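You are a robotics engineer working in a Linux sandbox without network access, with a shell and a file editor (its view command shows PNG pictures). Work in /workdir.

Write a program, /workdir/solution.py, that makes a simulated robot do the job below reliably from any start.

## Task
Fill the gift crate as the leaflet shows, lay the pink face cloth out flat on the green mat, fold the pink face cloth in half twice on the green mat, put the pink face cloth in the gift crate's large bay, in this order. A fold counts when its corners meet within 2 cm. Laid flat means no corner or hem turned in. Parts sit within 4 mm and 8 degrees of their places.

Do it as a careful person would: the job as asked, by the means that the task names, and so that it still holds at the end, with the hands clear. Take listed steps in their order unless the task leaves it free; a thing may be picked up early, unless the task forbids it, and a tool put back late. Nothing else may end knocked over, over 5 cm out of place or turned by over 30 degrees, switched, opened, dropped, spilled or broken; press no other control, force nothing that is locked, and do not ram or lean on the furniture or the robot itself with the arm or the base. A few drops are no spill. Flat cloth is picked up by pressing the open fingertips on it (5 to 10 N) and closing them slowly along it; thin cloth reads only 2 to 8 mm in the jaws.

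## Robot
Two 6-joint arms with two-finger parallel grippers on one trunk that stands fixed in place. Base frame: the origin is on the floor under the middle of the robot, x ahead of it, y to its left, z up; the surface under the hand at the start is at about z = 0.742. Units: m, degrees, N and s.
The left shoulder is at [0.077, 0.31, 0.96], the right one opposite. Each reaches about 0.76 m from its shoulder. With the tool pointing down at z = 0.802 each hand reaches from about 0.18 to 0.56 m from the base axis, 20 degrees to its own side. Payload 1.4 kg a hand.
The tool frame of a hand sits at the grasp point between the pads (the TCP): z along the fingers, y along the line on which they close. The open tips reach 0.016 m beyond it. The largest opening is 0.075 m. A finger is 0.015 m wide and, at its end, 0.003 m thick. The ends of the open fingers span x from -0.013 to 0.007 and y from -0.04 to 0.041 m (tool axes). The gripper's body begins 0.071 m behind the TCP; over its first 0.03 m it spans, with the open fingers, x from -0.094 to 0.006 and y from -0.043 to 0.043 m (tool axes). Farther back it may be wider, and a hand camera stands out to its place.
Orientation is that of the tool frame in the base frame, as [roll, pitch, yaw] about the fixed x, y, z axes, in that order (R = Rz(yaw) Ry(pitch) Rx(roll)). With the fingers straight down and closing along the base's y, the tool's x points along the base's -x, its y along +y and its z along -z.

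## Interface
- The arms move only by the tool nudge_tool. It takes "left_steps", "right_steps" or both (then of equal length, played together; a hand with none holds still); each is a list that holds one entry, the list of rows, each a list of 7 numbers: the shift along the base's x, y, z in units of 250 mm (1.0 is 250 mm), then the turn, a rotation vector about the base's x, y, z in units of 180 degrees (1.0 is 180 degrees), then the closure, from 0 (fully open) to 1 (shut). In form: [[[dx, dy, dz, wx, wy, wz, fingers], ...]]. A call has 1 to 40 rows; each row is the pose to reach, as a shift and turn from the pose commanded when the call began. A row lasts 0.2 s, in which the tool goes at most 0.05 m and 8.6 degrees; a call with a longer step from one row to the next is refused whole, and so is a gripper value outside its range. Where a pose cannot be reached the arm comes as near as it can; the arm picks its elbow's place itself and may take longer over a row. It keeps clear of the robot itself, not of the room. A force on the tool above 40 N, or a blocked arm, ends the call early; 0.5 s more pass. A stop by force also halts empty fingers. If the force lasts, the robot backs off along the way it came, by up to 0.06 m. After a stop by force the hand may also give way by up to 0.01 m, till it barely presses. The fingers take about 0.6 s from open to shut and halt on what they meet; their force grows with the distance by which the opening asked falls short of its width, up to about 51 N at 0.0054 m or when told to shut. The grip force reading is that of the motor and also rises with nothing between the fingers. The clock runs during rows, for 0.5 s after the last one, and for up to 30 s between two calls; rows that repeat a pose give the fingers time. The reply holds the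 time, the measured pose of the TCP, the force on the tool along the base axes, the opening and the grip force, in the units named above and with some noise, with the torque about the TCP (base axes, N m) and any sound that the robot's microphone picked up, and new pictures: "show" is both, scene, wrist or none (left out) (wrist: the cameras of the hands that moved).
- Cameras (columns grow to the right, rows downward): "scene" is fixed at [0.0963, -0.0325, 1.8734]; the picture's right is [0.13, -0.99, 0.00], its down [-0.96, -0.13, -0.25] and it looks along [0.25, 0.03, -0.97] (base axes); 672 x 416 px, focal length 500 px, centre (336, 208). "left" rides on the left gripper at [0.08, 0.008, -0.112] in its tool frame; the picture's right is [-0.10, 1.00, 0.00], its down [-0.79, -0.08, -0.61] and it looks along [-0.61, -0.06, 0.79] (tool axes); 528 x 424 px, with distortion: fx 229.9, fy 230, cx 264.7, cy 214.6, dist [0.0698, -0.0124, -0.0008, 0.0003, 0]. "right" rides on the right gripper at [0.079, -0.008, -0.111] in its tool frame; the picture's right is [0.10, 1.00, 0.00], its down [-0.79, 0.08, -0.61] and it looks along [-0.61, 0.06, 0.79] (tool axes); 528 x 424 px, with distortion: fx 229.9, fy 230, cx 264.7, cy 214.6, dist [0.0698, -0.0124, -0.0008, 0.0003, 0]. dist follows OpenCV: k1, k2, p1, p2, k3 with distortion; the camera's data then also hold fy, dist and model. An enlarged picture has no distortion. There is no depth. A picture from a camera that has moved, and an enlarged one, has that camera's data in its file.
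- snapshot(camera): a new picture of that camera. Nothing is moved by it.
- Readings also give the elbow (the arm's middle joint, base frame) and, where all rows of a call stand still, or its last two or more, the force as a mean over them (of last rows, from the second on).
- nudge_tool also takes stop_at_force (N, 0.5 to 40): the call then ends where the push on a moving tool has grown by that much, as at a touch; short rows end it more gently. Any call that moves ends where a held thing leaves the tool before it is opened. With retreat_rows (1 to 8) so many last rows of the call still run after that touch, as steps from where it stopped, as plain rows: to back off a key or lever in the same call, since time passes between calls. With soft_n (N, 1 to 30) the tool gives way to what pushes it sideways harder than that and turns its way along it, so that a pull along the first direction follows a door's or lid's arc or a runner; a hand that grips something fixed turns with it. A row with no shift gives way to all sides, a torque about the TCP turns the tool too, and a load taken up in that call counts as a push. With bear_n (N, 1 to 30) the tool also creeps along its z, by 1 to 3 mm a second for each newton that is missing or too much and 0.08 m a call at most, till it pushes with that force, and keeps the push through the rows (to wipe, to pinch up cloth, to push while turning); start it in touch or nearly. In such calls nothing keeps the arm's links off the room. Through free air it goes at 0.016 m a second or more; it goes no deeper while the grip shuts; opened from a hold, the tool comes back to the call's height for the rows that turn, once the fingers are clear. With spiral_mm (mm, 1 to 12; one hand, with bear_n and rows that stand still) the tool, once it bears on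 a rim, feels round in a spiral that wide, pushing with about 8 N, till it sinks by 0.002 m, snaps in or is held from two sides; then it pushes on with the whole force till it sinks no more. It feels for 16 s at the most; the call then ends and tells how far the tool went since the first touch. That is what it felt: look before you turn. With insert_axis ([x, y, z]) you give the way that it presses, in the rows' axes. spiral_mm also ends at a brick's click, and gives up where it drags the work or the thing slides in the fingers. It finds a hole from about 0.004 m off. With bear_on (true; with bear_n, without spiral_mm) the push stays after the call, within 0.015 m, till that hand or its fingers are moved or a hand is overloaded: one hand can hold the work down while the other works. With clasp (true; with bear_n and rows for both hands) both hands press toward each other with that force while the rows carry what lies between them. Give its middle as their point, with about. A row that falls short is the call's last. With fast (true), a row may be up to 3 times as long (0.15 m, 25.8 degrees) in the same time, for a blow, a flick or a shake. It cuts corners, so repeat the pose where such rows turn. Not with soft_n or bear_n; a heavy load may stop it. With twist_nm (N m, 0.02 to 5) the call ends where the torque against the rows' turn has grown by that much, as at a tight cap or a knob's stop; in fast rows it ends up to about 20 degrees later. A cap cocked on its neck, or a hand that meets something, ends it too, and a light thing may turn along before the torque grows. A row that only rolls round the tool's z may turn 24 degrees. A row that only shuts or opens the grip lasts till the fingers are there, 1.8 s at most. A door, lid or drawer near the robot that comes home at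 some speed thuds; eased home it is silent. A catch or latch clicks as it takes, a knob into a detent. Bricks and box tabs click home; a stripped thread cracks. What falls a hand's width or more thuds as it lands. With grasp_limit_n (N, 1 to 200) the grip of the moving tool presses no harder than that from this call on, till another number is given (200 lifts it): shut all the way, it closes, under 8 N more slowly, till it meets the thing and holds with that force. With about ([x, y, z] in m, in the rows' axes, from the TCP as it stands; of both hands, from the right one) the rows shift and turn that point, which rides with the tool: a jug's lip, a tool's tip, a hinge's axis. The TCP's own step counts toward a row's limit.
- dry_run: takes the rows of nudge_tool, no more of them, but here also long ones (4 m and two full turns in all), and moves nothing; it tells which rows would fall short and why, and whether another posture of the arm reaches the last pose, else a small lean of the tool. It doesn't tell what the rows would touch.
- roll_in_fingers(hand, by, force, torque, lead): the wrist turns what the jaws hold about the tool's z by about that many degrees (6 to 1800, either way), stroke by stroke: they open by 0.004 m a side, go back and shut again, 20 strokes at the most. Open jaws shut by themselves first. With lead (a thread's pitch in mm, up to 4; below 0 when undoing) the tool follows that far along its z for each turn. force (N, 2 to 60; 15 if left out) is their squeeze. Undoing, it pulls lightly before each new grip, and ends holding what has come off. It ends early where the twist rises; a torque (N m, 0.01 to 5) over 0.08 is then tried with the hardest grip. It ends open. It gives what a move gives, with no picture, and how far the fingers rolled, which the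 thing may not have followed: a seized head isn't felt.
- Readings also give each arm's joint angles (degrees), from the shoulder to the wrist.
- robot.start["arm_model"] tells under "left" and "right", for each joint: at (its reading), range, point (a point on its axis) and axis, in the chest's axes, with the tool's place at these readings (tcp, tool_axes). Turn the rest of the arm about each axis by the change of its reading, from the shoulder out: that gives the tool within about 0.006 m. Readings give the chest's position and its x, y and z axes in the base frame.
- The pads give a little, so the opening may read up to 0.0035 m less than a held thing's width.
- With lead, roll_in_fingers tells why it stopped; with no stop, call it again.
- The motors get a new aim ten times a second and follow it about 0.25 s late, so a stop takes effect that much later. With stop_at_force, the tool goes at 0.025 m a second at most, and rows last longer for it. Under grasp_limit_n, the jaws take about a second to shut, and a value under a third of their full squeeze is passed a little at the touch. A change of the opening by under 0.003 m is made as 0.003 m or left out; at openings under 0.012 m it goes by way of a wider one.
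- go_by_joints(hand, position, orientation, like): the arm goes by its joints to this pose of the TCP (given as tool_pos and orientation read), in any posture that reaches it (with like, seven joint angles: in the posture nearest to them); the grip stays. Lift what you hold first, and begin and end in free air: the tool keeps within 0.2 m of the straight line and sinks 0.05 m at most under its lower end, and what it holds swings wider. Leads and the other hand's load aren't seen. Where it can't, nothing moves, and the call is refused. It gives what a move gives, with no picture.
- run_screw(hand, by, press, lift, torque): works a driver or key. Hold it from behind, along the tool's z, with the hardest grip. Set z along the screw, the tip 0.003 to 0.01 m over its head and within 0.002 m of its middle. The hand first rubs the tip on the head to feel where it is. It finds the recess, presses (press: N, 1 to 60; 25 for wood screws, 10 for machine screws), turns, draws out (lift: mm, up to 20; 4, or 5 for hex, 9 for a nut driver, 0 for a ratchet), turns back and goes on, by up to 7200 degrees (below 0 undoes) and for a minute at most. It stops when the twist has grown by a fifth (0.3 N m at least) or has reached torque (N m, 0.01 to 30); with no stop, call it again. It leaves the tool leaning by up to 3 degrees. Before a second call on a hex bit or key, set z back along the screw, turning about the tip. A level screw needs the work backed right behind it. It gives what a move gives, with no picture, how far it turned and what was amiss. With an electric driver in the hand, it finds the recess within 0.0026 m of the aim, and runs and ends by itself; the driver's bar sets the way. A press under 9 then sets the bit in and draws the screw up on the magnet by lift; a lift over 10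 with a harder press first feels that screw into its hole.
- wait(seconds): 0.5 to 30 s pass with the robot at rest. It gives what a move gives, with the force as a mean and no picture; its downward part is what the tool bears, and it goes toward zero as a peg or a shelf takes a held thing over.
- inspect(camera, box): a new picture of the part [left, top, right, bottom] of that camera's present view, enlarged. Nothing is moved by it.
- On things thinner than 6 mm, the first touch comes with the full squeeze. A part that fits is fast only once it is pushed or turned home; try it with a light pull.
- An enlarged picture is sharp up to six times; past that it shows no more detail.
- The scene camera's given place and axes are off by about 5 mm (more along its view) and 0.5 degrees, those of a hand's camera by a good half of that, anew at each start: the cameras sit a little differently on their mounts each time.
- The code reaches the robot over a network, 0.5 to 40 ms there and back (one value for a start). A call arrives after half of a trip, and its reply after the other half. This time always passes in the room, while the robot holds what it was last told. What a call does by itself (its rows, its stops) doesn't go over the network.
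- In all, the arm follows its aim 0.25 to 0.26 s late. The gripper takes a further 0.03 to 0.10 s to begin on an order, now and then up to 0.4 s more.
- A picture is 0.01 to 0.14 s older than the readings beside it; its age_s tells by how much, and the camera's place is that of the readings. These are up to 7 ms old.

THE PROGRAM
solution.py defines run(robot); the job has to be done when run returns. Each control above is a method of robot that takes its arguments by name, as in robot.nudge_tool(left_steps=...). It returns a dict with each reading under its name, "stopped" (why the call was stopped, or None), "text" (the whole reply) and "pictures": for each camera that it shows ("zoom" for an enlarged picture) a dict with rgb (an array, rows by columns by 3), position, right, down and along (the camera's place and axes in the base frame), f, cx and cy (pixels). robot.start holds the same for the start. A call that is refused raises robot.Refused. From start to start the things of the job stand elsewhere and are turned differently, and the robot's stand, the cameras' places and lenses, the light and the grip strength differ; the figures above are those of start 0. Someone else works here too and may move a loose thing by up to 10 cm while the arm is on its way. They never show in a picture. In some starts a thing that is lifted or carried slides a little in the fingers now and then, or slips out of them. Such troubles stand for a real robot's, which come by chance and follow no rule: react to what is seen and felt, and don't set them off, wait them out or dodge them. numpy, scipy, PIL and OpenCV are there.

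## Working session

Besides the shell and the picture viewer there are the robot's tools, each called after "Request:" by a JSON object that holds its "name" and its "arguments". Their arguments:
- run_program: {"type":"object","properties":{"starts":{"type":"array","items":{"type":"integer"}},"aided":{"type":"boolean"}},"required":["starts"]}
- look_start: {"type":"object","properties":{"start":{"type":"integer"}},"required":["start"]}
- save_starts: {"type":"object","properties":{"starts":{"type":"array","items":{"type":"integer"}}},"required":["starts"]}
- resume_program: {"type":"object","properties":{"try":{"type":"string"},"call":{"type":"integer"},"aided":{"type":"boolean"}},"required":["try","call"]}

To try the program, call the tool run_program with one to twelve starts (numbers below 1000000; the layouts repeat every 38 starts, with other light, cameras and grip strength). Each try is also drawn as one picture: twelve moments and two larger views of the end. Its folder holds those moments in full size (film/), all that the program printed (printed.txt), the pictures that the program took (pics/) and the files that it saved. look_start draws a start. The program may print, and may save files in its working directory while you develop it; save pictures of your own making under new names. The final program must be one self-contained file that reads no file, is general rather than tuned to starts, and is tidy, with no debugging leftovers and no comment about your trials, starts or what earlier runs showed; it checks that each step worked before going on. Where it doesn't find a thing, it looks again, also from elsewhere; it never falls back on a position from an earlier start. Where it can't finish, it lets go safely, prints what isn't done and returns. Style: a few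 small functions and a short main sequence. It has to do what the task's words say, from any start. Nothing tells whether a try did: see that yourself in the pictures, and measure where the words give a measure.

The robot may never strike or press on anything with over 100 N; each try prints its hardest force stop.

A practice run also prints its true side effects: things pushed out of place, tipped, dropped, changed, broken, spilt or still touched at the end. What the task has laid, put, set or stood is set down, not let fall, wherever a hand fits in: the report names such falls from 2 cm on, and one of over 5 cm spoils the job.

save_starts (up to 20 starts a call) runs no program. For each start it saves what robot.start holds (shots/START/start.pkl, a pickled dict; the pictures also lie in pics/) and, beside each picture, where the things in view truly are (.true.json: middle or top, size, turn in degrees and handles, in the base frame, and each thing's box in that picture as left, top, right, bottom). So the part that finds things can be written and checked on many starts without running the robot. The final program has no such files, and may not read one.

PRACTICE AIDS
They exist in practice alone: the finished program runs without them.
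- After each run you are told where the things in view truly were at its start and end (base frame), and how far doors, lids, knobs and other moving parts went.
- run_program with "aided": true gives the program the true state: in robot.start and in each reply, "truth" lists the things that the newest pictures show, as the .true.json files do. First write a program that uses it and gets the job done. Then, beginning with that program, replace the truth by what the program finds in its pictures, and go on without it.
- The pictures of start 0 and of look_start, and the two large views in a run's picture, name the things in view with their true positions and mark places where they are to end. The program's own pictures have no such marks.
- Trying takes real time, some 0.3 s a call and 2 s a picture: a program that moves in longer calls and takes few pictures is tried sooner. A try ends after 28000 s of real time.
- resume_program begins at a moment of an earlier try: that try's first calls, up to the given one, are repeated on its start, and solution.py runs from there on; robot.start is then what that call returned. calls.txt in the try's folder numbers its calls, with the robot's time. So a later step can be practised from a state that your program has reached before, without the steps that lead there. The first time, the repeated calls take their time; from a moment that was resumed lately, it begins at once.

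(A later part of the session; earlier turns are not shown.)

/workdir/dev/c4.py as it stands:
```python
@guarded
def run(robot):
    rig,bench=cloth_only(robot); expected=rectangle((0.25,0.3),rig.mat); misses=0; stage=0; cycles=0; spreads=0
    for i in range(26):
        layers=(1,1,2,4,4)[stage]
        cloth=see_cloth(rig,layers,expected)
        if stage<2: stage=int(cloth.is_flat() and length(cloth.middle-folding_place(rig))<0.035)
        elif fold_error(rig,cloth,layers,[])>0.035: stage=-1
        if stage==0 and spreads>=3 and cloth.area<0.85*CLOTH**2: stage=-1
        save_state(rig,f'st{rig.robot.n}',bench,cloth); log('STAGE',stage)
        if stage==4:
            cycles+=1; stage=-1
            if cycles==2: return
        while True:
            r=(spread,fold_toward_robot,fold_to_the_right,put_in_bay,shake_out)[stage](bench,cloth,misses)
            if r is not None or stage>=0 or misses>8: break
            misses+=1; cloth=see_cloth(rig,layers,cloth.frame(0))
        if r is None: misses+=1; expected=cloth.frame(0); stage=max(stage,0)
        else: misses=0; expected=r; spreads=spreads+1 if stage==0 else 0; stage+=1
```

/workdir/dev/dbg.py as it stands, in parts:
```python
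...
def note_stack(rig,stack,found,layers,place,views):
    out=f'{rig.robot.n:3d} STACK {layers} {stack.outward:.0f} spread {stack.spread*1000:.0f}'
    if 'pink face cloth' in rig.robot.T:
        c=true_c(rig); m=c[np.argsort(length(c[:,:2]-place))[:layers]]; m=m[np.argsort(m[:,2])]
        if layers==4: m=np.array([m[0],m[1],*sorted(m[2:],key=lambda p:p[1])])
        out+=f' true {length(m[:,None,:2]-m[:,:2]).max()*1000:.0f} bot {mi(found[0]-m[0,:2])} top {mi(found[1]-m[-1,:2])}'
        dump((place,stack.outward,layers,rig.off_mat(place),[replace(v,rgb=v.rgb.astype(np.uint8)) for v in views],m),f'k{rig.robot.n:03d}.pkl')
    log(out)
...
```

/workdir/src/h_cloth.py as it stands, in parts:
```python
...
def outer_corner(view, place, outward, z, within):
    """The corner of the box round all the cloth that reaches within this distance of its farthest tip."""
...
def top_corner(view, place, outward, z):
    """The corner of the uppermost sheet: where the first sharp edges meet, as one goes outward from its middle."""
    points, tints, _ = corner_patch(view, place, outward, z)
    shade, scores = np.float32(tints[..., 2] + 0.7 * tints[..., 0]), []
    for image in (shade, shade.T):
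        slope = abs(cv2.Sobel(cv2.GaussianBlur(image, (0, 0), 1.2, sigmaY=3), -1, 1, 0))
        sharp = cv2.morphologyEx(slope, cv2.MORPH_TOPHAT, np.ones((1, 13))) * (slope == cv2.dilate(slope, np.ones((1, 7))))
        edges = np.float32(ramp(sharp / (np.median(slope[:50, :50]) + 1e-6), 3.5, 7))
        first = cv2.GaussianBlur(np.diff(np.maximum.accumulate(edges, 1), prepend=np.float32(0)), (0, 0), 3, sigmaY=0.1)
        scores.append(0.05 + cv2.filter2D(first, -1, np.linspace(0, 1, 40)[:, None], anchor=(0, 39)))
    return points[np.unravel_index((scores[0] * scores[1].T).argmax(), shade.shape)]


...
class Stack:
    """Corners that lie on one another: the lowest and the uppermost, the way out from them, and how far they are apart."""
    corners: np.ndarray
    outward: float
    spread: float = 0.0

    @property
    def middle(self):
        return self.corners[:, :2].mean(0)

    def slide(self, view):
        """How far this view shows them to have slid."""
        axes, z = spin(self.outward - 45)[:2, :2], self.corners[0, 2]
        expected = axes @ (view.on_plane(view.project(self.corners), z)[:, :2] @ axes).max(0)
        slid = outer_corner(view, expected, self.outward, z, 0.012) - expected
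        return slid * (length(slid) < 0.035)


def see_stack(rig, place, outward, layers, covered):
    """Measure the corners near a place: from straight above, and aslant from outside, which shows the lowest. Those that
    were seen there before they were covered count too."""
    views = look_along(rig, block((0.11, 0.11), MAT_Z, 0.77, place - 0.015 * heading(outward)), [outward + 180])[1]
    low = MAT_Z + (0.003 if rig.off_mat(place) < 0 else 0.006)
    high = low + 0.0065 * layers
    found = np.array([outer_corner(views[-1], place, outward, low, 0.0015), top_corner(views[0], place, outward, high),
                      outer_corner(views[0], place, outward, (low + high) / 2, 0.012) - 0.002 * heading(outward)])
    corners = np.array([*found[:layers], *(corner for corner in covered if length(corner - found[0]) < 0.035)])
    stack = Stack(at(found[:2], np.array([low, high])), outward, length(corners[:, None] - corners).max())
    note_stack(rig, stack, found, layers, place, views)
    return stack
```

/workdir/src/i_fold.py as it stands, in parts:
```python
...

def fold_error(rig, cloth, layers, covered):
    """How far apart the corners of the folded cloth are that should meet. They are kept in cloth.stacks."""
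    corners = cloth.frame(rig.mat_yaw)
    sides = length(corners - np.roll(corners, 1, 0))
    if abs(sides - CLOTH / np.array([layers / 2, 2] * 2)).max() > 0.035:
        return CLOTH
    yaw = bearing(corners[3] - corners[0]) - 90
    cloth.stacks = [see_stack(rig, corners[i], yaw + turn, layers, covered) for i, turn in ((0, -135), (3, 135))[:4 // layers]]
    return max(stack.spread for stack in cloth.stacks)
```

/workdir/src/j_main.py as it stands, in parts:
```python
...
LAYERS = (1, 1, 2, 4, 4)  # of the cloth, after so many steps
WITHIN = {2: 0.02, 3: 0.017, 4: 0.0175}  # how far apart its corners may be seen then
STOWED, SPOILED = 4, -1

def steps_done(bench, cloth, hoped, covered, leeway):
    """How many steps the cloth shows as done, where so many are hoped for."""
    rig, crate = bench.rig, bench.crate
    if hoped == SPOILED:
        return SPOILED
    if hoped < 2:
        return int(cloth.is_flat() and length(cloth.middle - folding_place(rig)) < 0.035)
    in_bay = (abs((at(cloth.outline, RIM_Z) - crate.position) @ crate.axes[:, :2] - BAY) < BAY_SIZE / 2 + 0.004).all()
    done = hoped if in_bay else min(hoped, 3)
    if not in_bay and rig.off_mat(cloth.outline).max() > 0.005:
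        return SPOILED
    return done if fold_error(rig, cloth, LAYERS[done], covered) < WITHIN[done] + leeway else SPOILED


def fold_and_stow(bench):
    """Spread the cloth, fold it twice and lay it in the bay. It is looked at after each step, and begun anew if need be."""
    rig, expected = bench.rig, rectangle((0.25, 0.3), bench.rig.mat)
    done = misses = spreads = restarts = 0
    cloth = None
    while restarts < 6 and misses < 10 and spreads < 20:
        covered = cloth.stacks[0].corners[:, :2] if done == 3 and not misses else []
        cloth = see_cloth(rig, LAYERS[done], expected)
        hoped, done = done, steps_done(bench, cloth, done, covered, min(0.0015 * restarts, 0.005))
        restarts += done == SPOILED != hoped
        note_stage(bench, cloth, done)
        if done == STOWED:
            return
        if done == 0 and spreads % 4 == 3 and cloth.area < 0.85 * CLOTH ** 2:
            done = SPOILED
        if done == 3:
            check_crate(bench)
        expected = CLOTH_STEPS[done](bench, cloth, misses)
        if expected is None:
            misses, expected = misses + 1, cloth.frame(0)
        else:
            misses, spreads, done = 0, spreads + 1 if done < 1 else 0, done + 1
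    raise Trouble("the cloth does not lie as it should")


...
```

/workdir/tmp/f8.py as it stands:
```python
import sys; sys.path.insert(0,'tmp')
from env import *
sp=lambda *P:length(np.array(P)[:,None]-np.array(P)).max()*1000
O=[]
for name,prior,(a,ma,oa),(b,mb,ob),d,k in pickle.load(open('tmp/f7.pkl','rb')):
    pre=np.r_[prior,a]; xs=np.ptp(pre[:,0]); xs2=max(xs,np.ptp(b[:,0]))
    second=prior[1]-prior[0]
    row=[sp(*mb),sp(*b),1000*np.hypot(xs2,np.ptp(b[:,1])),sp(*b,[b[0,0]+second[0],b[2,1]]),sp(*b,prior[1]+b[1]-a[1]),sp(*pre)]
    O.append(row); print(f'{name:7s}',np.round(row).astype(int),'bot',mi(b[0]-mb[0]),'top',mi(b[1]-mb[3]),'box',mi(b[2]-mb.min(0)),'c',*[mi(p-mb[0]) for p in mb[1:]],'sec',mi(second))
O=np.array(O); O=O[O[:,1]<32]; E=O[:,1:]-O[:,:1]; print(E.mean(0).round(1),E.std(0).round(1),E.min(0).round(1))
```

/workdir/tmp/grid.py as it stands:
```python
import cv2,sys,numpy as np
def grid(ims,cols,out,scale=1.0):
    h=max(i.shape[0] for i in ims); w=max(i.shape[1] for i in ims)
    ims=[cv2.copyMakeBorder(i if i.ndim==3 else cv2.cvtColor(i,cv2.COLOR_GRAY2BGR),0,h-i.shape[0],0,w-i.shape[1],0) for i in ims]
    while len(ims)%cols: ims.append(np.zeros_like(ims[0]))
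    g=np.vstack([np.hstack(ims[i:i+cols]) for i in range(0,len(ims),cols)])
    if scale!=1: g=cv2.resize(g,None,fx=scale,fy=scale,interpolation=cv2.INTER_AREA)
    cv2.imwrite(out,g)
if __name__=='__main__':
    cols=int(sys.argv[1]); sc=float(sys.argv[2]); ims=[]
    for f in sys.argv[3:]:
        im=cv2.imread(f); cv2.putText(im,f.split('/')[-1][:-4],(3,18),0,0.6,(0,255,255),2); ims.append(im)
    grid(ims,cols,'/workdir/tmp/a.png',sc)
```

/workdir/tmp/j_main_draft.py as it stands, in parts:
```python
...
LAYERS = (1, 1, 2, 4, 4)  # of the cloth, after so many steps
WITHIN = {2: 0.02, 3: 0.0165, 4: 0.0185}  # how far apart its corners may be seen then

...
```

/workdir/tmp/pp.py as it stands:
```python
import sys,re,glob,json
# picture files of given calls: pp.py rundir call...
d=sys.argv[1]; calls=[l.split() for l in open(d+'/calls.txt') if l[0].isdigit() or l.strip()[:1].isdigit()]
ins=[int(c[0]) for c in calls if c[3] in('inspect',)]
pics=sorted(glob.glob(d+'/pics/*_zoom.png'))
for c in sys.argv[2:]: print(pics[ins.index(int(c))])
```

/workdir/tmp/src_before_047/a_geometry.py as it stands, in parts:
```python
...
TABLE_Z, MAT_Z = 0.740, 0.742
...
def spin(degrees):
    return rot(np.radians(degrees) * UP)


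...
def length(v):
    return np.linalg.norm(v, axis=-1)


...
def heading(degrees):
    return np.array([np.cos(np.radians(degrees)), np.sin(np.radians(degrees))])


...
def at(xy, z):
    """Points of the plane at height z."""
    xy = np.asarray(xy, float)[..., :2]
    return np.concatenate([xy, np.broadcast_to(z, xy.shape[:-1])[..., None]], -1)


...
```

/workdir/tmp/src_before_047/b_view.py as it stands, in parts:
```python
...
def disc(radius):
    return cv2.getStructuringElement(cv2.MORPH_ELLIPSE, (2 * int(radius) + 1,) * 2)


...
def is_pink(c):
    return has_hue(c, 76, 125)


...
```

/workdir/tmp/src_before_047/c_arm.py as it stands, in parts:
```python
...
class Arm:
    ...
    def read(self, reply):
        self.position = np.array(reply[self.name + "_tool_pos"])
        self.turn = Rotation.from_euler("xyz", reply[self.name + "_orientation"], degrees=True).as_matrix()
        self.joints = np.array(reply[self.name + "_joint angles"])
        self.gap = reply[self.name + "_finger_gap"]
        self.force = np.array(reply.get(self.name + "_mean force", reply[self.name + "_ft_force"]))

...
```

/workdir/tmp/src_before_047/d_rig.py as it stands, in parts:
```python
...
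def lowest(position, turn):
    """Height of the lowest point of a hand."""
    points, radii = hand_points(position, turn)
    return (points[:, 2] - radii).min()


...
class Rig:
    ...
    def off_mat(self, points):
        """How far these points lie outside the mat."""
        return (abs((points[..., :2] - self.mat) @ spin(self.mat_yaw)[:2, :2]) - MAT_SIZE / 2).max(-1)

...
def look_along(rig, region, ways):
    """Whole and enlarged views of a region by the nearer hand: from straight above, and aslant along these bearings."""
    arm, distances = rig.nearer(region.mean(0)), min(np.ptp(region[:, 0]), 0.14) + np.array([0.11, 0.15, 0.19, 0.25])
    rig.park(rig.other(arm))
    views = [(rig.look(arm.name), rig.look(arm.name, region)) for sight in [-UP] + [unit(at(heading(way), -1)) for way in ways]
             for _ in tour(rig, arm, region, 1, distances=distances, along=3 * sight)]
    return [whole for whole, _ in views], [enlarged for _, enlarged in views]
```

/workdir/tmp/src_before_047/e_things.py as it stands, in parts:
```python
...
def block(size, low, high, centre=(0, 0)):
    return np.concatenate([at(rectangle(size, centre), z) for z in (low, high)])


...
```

View /workdir/tmp/a.png

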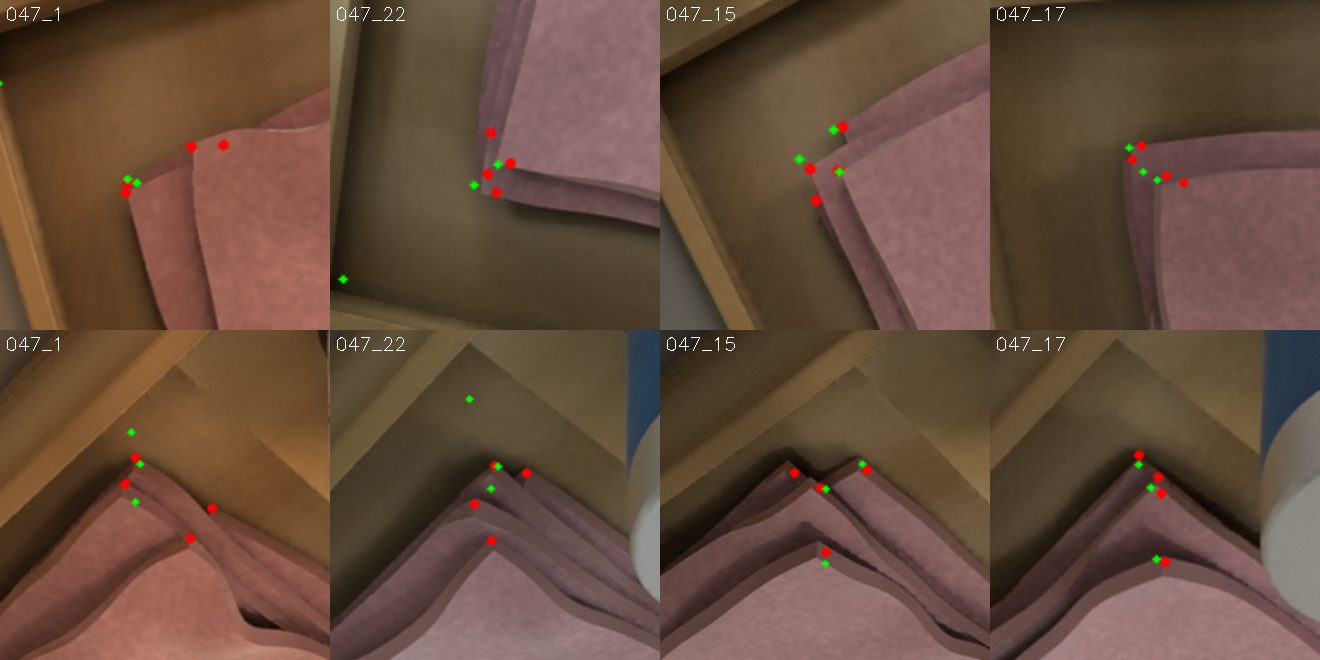

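```bash
cd /workdir && python3 - <<'E'
def sub(f,a,b):
    s=open(f).read(); assert s.count(a)==1,(f,a,s.count(a)); open(f,'w').write(s.replace(a,b))
f='src/h_cloth.py'
sub(f,'''    return points[np.unravel_index((scores[0] * scores[1].T).argmax(), shade.shape)]''','''    on_cloth = cv2.dilate(cv2.morphologyEx(np.uint8(is_pink(tints) > 0.5), cv2.MORPH_OPEN, disc(2)), disc(8))
    return points[np.unravel_index((scores[0] * scores[1].T * on_cloth).argmax(), shade.shape)]''')
s=open(f).read(); i=s.index('def see_stack')
s=s[:i]+'''def see_stack(rig, place, outward, layers, before):
    """Measure the corners near a place: from straight above, and aslant from outside, which shows the lowest. What is
    covered by now is taken from the stack as it was seen before."""
    views = look_along(rig, block((0.11, 0.11), MAT_Z, 0.77, place - 0.015 * heading(outward)), [outward + 180])[1]
    in_crate = rig.off_mat(place) > 0
    low = MAT_Z + (0.006 if in_crate else 0.003)
    high = low + 0.0065 * layers
    found = np.array([outer_corner(views[-1], place, outward, low, 0.0015), top_corner(views[0], place, outward, high),
                      outer_corner(views[0], place, outward, (low + high) / 2, 0.012) - 0.002 * heading(outward)])
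    corners = found[:layers]
    if before and length(before.middle - found[0]) < 0.035:
        corners = np.r_[corners, before.corners[:, :2]]
    width, depth = np.ptp(corners @ spin(outward - 45)[:2, :2], axis=0)
    spread = np.hypot(max(width, before.width), depth) if before and in_crate else length(corners[:, None] - corners).max()
    stack = Stack(at(found[:2], np.array([low, high])), outward, spread, width)
    note_stack(rig, stack, found, layers, place, views)
    return stack
'''
open(f,'w').write(s)
sub(f,'''    """Corners that lie on one another: the lowest and the uppermost, the way out from them, and how far they are apart."""''','''    """Corners that lie on one another: the lowest and the uppermost, the way out from them, and how far they are apart,
    in all and along the last fold."""''')
sub(f,'    spread: float = 0.0\n','    spread: float = 0.0\n    width: float = 0.0\n')
f='src/i_fold.py'
sub(f,'layers, covered):','layers, before):'); sub(f,'layers, covered) for','layers, before) for')
f='src/j_main.py'
sub(f,'hoped, covered, leeway','hoped, before, leeway'); sub(f,'LAYERS[done], covered)','LAYERS[done], before)'); sub(f,'done, covered, min','done, before, min')
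sub(f,'covered = cloth.stacks[0].corners[:, :2] if done == 3 and not misses else []','before = cloth.stacks[0] if done >= 3 and not misses else None')
sub(f,'4: 0.0175','4: 0.018')
sub('dev/c4.py','layers,[])','layers,None)')
E
./mk.sh dbg full; python3 tmp/f7.py 047; python3 tmp/f8.py; grep -H TEXT runs/047*/log.txt | grep -v "left the tool" | cut -c10-330
```

```text
built
047_1   [25 14 15 16 14 15] bot [1,2] top [0,-2] box [3,1] c [-2,24] [2,-1] [-3,16] sec [5,-5]
047_10  [18 16 18 21 16 17] bot [0,3] top [0,1] box [1,1] c [-4,-1] [-1,-3] [-9,13] sec [5,-1]
047_12  [13 10 16 12 10 15] bot [-9,-5] top [-10,0] box [-7,-1] c [5,-10] [6,-10] [10,-8] sec [11,-4]
047_15  [18 10 16 16 13 14] bot [0,-2] top [0,0] box [2,1] c [12,-13] [5,-11] [8,-5] sec [12,-7]
047_17  [13  8 12  8 14 14] bot [-3,-10] top [1,-2] box [-1,1] c [-6,-12] [-10,-9] [-7,-3] sec [-4,-5]
047_19  [16 12 16 16 18 14] bot [1,1] top [1,1] box [0,1] c [10,-12] [3,-10] [8,-7] sec [10,-7]
047_21  [18 16 19 16 16 16] bot [-10,-2] top [-9,1] box [-7,3] c [2,-8] [4,-12] [2,6] sec [8,-1]
047_22  [13  8 13  9  8 11] bot [3,-6] top [-2,0] box [-1,0] c [1,-9] [4,-12] [6,-5] sec [5,-4]
047_22  [17 17 17 17 17 18] bot [-1,-1] top [0,-1] box [-1,-1] c [3,-7] [-4,-8] [1,8] sec [4,-5]
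047_23  [11  6 14 13  9 15] bot [0,-7] top [-2,2] box [1,2] c [7,-9] [5,-10] [6,-4] sec [13,-7]
047_3   [17 17 20 20 21 15] bot [1,3] top [0,-2] box [0,-1] c [11,-13] [0,-10] [5,-6] sec [11,-10]
047_8   [10  9 11 12  9 11] bot [0,-6] top [-2,-1] box [0,-2] c [2,-9] [-2,-10] [0,-2] sec [7,-5]
[-4.  -0.1 -1.  -2.1 -1.3] [3.  3.5 3.4 3.7 3.4] [-11.2 -10.4  -9.  -11.2 -10.2]
start1/log.txt:  TEXT 675 nudge_tool left hand out of reach, approached as far as the arm can: row 2 (row 2: the arm would meet the other arm; short by 0.017 m and 0.0 degrees)
start1/log.txt:  TEXT 680 nudge_tool left hand out of reach, approached as far as the arm can: row 2 (row 2: the arm would meet the other arm; short by 0.008 m and 2.0 degrees) | right hand out of reach, approached as far as the arm can: row 2 (row 2: the arm would meet the other arm; short by 0.01 m and 3.0 degrees)
start1/log.txt:  TEXT 681 nudge_tool left hand out of reach, approached as far as the arm can: row 1 (row 1: the arm would meet the other arm; short by 0.016 m and 4.0 degrees)
start1/log.txt:  TEXT 685 nudge_tool right hand out of reach, approached as far as the arm can: row 1 (row 1: the arm would meet the other arm; short by 0.04 m and 2.0 degrees)
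start1/log.txt:  TEXT 689 nudge_tool left hand out of reach, approached as far as the arm can: row 16 (row 16: the arm would meet the other arm; short by 0.014 m and 5.0 degrees)
start10/log.txt:  TEXT 389 nudge_tool left hand out of reach, approached as far as the arm can: row 5 (row 5: the arm would meet the robot's body; short by 0.004 m and 2.0 degrees)
start10/log.txt:  TEXT 391 nudge_tool left hand out of reach, approached as far as the arm can: row 1 (row 1: the arm would meet the robot's body; short by 0.015 m and 0.0 degrees)
start13/log.txt:  TEXT 354 nudge_tool left hand out of reach, approached as far as the arm can: row 2 (row 2: the arm would meet the robot's body; short by 0.004 m and 0.0 degrees)
start13/log.txt:  TEXT 356 nudge_tool left hand out of reach, approached as far as the arm can: row 1 (row 1: the arm would meet the robot's body; short by 0.038 m and 0.0 degrees)
start13/log.txt:  TEXT 761 nudge_tool left hand out of reach, approached as far as the arm can: row 1 (row 1: the arm would meet the robot's body; short by 0.011 m and 0.0 degrees)
start17/log.txt:  TEXT 328 nudge_tool left hand out of reach, approached as far as the arm can: row 17 (row 17: the arm can't take that pose from this posture; short by 0.019 m and 3.0 degrees)
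start23/log.txt:  TEXT 315 nudge_tool left hand out of reach, approached as far as the arm can: row 1 (row 1: the arm would meet the robot's body; short by 0.004 m and 0.0 degrees)
start3/log.txt:  TEXT 380 nudge_tool left hand out of reach, approached as far as the arm can: row 2 (row 2: the arm would meet the robot's body; short by 0.006 m and 0.0 degrees)
start8/log.txt:  TEXT 278 nudge_tool stopped in row 25 (left hand): the force on the tool passed its limit at 40 N (the readings are from after the stop); the commanded pose is now the measured one
start8/log.txt:  TEXT 352 nudge_tool left hand out of reach, approached as far as the arm can: row 7 (row 7: the arm can't take that pose from this posture; short by 0.004 m and 0.0 degrees)
```

```bash
cd /workdir && for s in 1 12 15 19 21 10; do echo == $s; grep -B12 -A8 "film hang" runs/047_start$s/log.txt | grep -E "CLOTH|film|shut|touch|roll" | tail -8 | sed 's/ mid.*| open//' | cut -c1-150; done; ls runs/047_start1 | grep -E "hang|bay|open" | tail
```

```text
== 1
536   881 CLOTH 0.268  [125,124,132,131] [178,184] 0.26 top 0.777 30[1,-17] 21[0,-3] 01[1,12] 32[2,-2] c1[268,-22] MAX 17
 touch  r [307,3,749] f[-1,-1,2] gap59.7
 shut  r [308,34,752] f[-2,-3,6] gap10.3
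  film hang 0.2 0.838 30[12,-10] 21[3,0] 01[-18,28] 32[-9,18] c1[362,-72] MAX 35
  film bay 0.23 0.794 30[12,-16] 21[12,-10] 01[-8,4] 32[-8,-2] c1[350,-240] MAX 24
570   925 roll [28]
  film open 0.27 0.778 30[6,-21] 21[2,-23] 01[-2,-4] 32[2,-2] c1[341,-245] MAX 25
588   958 CLOTH 0.289  [132,130,133,143] [184,197] 0.27 top 0.778 30[5,-17] 21[2,-24] 01[-1,-8] 32[2,-1] c1[341,-246] MAX 25
== 12
493   809 CLOTH 0.267  [135,122,132,128] [181,184] 0.27 top 0.773 30[-7,-5] 21[6,-1] 01[13,1] 32[0,-3] c1[279,-194] MAX 13
 touch  r [328,-157,749] f[1,-1,6] gap60.0
 shut  r [323,-126,751] f[2,-3,6] gap11.0
  film hang 0.19 0.839 30[-4,-41] 21[1,7] 01[6,49] 32[1,1] c1[355,-222] MAX 49
  film bay 0.22 0.809 30[-12,-32] 21[1,2] 01[14,32] 32[1,-2] c1[350,-401] MAX 35
526   848 roll [28]
  film open 0.26 0.777 30[-4,-3] 21[5,-10] 01[9,-7] 32[0,0] c1[333,-400] MAX 11
541   880 CLOTH 0.278  [134,132,135,135] [188,191] 0.26 top 0.776 30[-4,-2] 21[5,-10] 01[10,-8] 32[1,0] c1[334,-403] MAX 13
== 15
614  1136 CLOTH 0.266  [132,123,130,131] [180,185] 0.27 top 0.786 30[5,-3] 21[-11,-3] 01[-4,-5] 32[12,-5] c1[275,-56] MAX 13
 touch  r [311,-35,749] f[0,-1,3] gap59.6
 shut  r [310,-5,753] f[-2,-3,6] gap10.6
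  film hang 0.19 0.832 30[6,-7] 21[-9,-47] 01[-9,-31] 32[6,9] c1[358,-75] MAX 48
  film bay 0.23 0.803 30[7,-1] 21[-7,-24] 01[-5,-23] 32[9,0] c1[351,-275] MAX 25
647  1181 roll [28]
  film open 0.27 0.784 30[6,-3] 21[-9,4] 01[-3,-6] 32[12,-13] c1[342,-309] MAX 18
665  1216 CLOTH 0.279  [132,130,133,137] [185,191] 0.27 top 0.784 30[7,-2] 21[-8,5] 01[-3,-6] 32[12,-13] c1[343,-311] MAX 18
== 19
473   861 CLOTH 0.259  [130,126,131,125] [180,182] 0.27 top 0.786 30[5,-3] 21[-11,-6] 01[-6,-7] 32[10,-4] c1[305,-204] MAX 13
 touch  r [340,-181,750] f[3,1,1] gap59.7
 shut  r [342,-151,752] f[0,-2,6] gap11.2
  film hang 0.19 0.834 30[6,-6] 21[-6,-43] 01[-8,-27] 32[4,10] c1[407,-275] MAX 43
  film bay 0.23 0.801 30[6,-1] 21[-6,-23] 01[-6,-20] 32[6,2] c1[404,-475] MAX 24
507   903 roll [28]
  film open 0.27 0.783 30[7,-2] 21[-8,6] 01[-5,-4] 32[10,-12] c1[387,-498] MAX 16
518   921 CLOTH 0.276  [132,129,135,134] [186,190] 0.26 top 0.783 30[7,-2] 21[-8,7] 01[-5,-3] 32[10,-12] c1[389,-504] MAX 16
== 21
541   837 CLOTH 0.264  [129,122,131,131] [179,184] 0.26 top 0.776 30[-6,-14] 21[3,-1] 01[9,8] 32[0,-5] c1[263,-150] MAX 15
 touch  r [304,-135,749] f[3,-1,3] gap59.5
 shut  r [303,-105,752] f[-1,-2,4] gap10.8
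  film hang 0.19 0.839 30[6,-32] 21[-5,3] 01[-7,33] 32[4,-2] c1[360,-217] MAX 34
  film bay 0.22 0.799 30[6,-24] 21[-6,-1] 01[-9,18] 32[3,-5] c1[359,-403] MAX 25
574   877 roll [28]
  film open 0.26 0.773 30[2,-17] 21[2,-8] 01[2,5] 32[2,-4] c1[342,-411] MAX 17
589   906 CLOTH 0.275  [134,128,134,140] [190,190] 0.26 top 0.773 30[2,-18] 21[2,-8] 01[2,6] 32[2,-4] c1[342,-412] MAX 18
== 10
460   717 CLOTH 0.263  [122,130,132,134] [182,184] 0.27 top 0.772 30[8,-17] 21[-1,0] 01[-4,14] 32[5,-3] c1[232,-151] MAX 19
 touch  r [271,-147,749] f[3,-1,3] gap60.2
 shut  r [269,-120,752] f[2,-1,3] gap11.8
  film hang 0.2 0.829 30[11,-31] 21[-7,2] 01[-14,33] 32[4,0] c1[325,-215] MAX 36
  film bay 0.23 0.794 30[13,-18] 21[-7,-3] 01[-15,12] 32[5,-3] c1[322,-397] MAX 22
493   757 roll [28]
  film open 0.25 0.777 30[8,-16] 21[-4,-1] 01[-9,13] 32[3,-2] c1[309,-405] MAX 18
508   788 CLOTH 0.275  [127,128,133,140] [187,187] 0.25 top 0.777 30[8,-16] 21[-4,-1] 01[-9,13] 32[3,-2] c1[310,-406] MAX 18
s08_open.png
s11_open.png
s12_open.png
s13_open.png
s16_open.png
s17_open.png
s18_open.png
s19_open.png
s21_open.png
s23_open.png
```

```bash
cd /workdir && ls -d runs/04[3-6]*; for d in runs/045*; do grep -E "CARRY|PEEK (first|end|laid|open|pinch)|MISS" $d/log.txt | cut -c1-140; done; cat dev/x10.py dev/y.py dev/lab.py | head -60
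```

```text
runs/043_start5
runs/044_start3
runs/045_start5
runs/046_start5
 PEEK first  c1[265,-185,3] 2[6,-8,5] 3[2,-8,10] 0[3,-2,18] top 0.774 MAX 10 roll 0 gap 75.0
CARRY bay hang None aside -0.02 depth 0.05 low 0.759 scoop 30
 PEEK pinch  c1[284,-167,9] 2[1,1,8] 3[-1,-6,21] 0[-7,9,42] top 0.793 MAX 16 roll 31 gap 11.2
 PEEK laid   c1[395,-436,8] 2[1,0,12] 3[-1,-7,24] 0[-9,5,45] top 0.796 MAX 14 roll 31 gap 10.3
 PEEK open   c1[376,-438,6] 2[7,-10,3] 3[3,-10,9] 0[0,-3,17] top 0.773 MAX 12 roll 14 gap 55.4
 PEEK end    c1[377,-438,6] 2[7,-10,3] 3[2,-10,9] 0[-1,-3,16] top 0.773 MAX 12 roll 13 gap 55.4
CARRY mat hang 30 aside -0.02 depth 0.05 low 0.759 scoop 30
 PEEK pinch  c1[386,-412,6] 2[6,-2,2] 3[9,-15,14] 0[-3,-5,38] top 0.787 MAX 17 roll 30 gap 11.7
 PEEK laid   c1[354,-162,13] 2[7,-2,4] 3[9,-15,15] 0[-5,1,42] top 0.797 MAX 21 roll 30 gap 11.2
 PEEK open   c1[346,-178,3] 2[9,-10,3] 3[3,-10,9] 0[-3,-1,15] top 0.771 MAX 15 roll 13 gap 55.2
 PEEK end    c1[346,-178,3] 2[9,-10,3] 3[3,-10,9] 0[-3,-1,15] top 0.771 MAX 15 roll 13 gap 55.2
CARRY bay hang 0 aside -0.02 depth 0.05 low 0.759 scoop 30
 PEEK pinch  c1[354,-151,4] 2[7,-1,3] 3[9,-13,12] 0[3,-9,39] top 0.79 MAX 16 roll 30 gap 11.4
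 PEEK laid   c1[384,-430,10] 2[9,1,4] 3[11,-11,12] 0[-6,2,38] top 0.791 MAX 21 roll 31 gap 10.2
 PEEK open   c1[375,-435,6] 2[5,-9,2] 3[0,-12,7] 0[-7,-3,15] top 0.775 MAX 13 roll 14 gap 54.9
 PEEK end    c1[375,-435,6] 2[6,-9,2] 3[1,-13,7] 0[-6,-3,14] top 0.775 MAX 13 roll 13 gap 54.9
def top_pinch(bench,cloth,c,opening=0.04,inset=(0.035,0.035)):
    rig,arm=bench.rig,bench.rig.right; top=c[c[:,2].argmax(),:2]
    goal=best_goal(bench,arm,at(top+inset,MAT_Z+0.012),0,10,15)[1]
    ok=pinch(rig,Still(cloth),{arm:Pinch(goal)},opening,4,(0.0015,0.02)); peek(rig,'pinch'); return ok
def relay_top(bench,cloth,c,by,**kw):
    rig,arm=bench.rig,bench.rig.right; log(f'CARRY relay {mi(by)} {kw}')
    if not top_pinch(bench,cloth,c,**kw): return
    p,t=arm.position,arm.turn; by=at(np.array(by),0)
    rig.through({arm:[(p+[0,0.003,0.02],t,0),(p+[0,0.03,0.055],t,0)]},0.08); peek(rig,'up')
    rig.through({arm:[(p+by+[0,0.008,0.03],t,0),(p+by+[0,0,0.006],t,0)]},0.08); log('  CARRY moved',mi(arm.position-p)); peek(rig,'laid')
    rig.play({arm:finger_rows(arm,np.zeros(2),0.045,10)}); peek(rig,'open')
    rig.shift(arm,0.08*UP)
def unfold(bench,cloth,c,**kw):
    rig,arm=bench.rig,bench.rig.right; log(f'CARRY unfold {kw}')
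    if not top_pinch(bench,cloth,c,**kw): return
    s=tips_of(rig,arm)
    draw(bench,{arm:[(s+[0,y,z],0,10,15) for y,z in ((0.004,0.025),(0.04,0.06),(0.1,0.075))]}); peek(rig,'up')
    draw(bench,{arm:[(s+[0,y,z],0,10,15,dip(np.array([0,1.]),r)) for y,z,r in ((0.15,0.055,15),(0.185,0.03,35))]}); peek(rig,'laid')
    release(rig,[arm],0.05,np.array([0,1.]),0.03); peek(rig,'open')
@guarded
def run(robot):
    rig,(bench,cloth)=find_state(robot,STATES); c=peek(rig,'first')
    for by in ((0.01,0),(-0.01,0.008),(0,-0.008)):
        relay_top(bench,cloth,c,by); c=peek(rig,'end')
    unfold(bench,cloth,c); shot(rig,'end'); peek(rig,'end')
def load(robot,path):
    rig,extra=undump(path); rig.robot=Spy(robot); rig.call('wait',seconds=0.5); return rig,extra
def obs(rig,tag,centre=None,arm=None,half=0.1):
    t=rig.robot.T.get('pink face cloth')
    if centre is None: centre=np.array(t['centre'][:2])+true_off(rig)
    P=block((2*half,2*half),MAT_Z,0.82,centre[:2]); rig.nobs=getattr(rig,'nobs',0)+1
    v=rig.picture('scene',rig.box('scene',P)); cv2.imwrite(f'o{rig.nobs:02d}_{tag}.png',v.rgb[:,:,::-1].astype(np.uint8))
    if arm:
        v=rig.picture(arm.name,rig.frames[arm.name]); cv2.imwrite(f'w{rig.nobs:02d}_{tag}.png',v.rgb[:,:,::-1].astype(np.uint8))
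    t=rig.robot.T.get('pink face cloth'); c=np.array(t['own_corners']); d=length(c[:,None,:2]-c[None,:,:2])
    log(f" {tag:8s} c1{mi(c[1]-[0,0,MAT_Z])} 2{mi(c[2]-c[1])} 3{mi(c[3]-c[1])} 0{mi(c[0]-c[1])} top {t['top_z']} MAX {d.max()*1000:.0f}")
    return c+np.r_[true_off(rig),0]
class Still:
    def __init__(s,cloth): s.outline=cloth.outline
    def has_moved(s,*a): return False
def show(run,scale=0.4,cols=6):
    pass
def obs1(rig,tag,centre,half=0.11,top=0.84):
    P=block((2*half,1.2*half),MAT_Z,top,centre[:2]); rig.nobs=getattr(rig,'nobs',0)+1
    v=rig.picture('scene',rig.box('scene',P)); cv2.imwrite(f'o{rig.nobs:02d}_{tag}.png',v.rgb[:,:,::-1].astype(np.uint8))
    t=rig.robot.T.get('pink face cloth'); c=np.array(t['own_corners'])+np.r_[true_off(rig),-MAT_Z]
    log(f" {tag:6s} c0{mi(c[0])} c1{mi(c[1])} 30{mi(c[3]-c[0])} 21{mi(c[2]-c[1])} L-c3{mi(tips_of(rig,rig.left)-MAT_Z*UP-c[3])} R-c2{mi(tips_of(rig,rig.right)-MAT_Z*UP-c[2])}")
    return c
```

```bash
cd /workdir && ls runs/047_start1 | grep -E "^s0[4-9]|^s1[01]" | tr '\n' ' '; grep -n -A12 "scoop 30" runs/047_start1/log.txt | head -14 | cut -c1-150; python3 tmp/pp.py runs/047_start1 566 567 568 569; grep -h -A1 "draw" runs/047_start*/log.txt | grep -B1 -E "film (hang|bay)" | grep draw | cut -c1-60 | paste - - 
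```

```text
s04_fold2.png s05_open.png s06_hang.png s07_bay.png s08_open.png s09_shake.png s10_shake.png s11_open.png 136:556   903 scoop 30
137- touch  r [307,3,749] f[-1,-1,2] gap59.7
138- shut  r [308,34,752] f[-2,-3,6] gap10.3
139- draw  r [386,-38,793] f[-4,-2,0] gap9.9
140-  film hang 0.2 0.838 30[12,-10] 21[3,0] 01[-18,28] 32[-9,18] c1[362,-72] MAX 35
141-568   921 crate seen True 97 0.69 moved [-1.6, -0.5, -0.2]
142- draw  r [383,-220,760] f[-3,1,2] gap9.5
143-  film bay 0.23 0.794 30[12,-16] 21[12,-10] 01[-8,4] 32[-8,-2] c1[350,-240] MAX 24
144-570   925 roll [28]
145-  film open 0.27 0.778 30[6,-21] 21[2,-23] 01[-2,-4] 32[2,-2] c1[341,-245] MAX 25
146-588   958 CLOTH 0.289  [132,130,133,143] [184,197] mid [21,-322] | open 0.27 top 0.778 30[5,-17] 21[2,-24] 01[-1,-8] 32[2,-1] c1[341,-246] MAX 25
147-598 STACK 4 -132 spread 33 true 25 bot [1,2] top [-21,-37]
148-STATE st598 call 598
--
runs/047_start1/pics/609_zoom.png
 draw  r [386,-38,793] f[-4,-2,0] gap9.9	 draw  r [383,-220,760] f[-3,1,2] gap9.5
 draw  r [350,-207,795] f[-2,-1,0] gap11.5	 draw  r [345,-390,760] f[-2,2,4] gap11.2
 draw  r [395,-183,795] f[-4,0,0] gap10.3	 draw  r [385,-365,761] f[-2,3,4] gap10.3
 draw  r [386,-91,791] f[-3,-2,1] gap10.4	 draw  r [381,-274,759] f[-2,2,3] gap10.2
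 draw  r [488,-254,794] f[-5,0,-1] gap9.9	 draw  r [479,-434,759] f[6,-2,2] gap9.9
 draw  r [438,-284,795] f[-4,1,1] gap10.6	 draw  r [433,-467,760] f[-4,4,3] gap10.6
 draw  r [386,-198,795] f[-3,0,0] gap10.3	 draw  r [377,-383,761] f[-2,3,2] gap10.1
 draw  r [446,-240,795] f[-3,-2,1] gap10.3	 draw  r [438,-423,759] f[-2,3,4] gap10.1
 draw  r [444,-242,796] f[-4,-1,-1] gap11.1	 draw  r [439,-421,761] f[-3,5,3] gap10.9
 draw  r [355,-299,793] f[-3,1,1] gap10.4	 draw  r [352,-487,760] f[-1,3,3] gap10.2
 draw  r [394,-295,794] f[-4,0,0] gap10.9	 draw  r [387,-475,760] f[-3,4,3] gap10.6
 draw  r [514,-202,793] f[-5,0,0] gap10.5	 draw  r [506,-384,760] f[-4,4,3] gap10.5Traceback (most recent call last):
  File "/workdir/tmp/pp.py", line 6, in <module>
    for c in sys.argv[2:]: print(pics[ins.index(int(c))])
                                      ~~~~~~~~~^^^^^^^^
ValueError: 567 is not in list
```

```bash
cd /workdir && python3 tmp/grid.py 3 0.7 runs/047_start1/s06_hang.png runs/047_start1/s07_bay.png runs/047_start1/s08_open.png runs/047_start1/pics/609_zoom.png $(python3 tmp/pp.py runs/047_start1 568) runs/047_start21/s0[67]*.png >/dev/null; python3 -c "
import cv2;print(cv2.imread('/workdir/tmp/a.png').shape)"
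```

```text
(892, 1411, 3)
```

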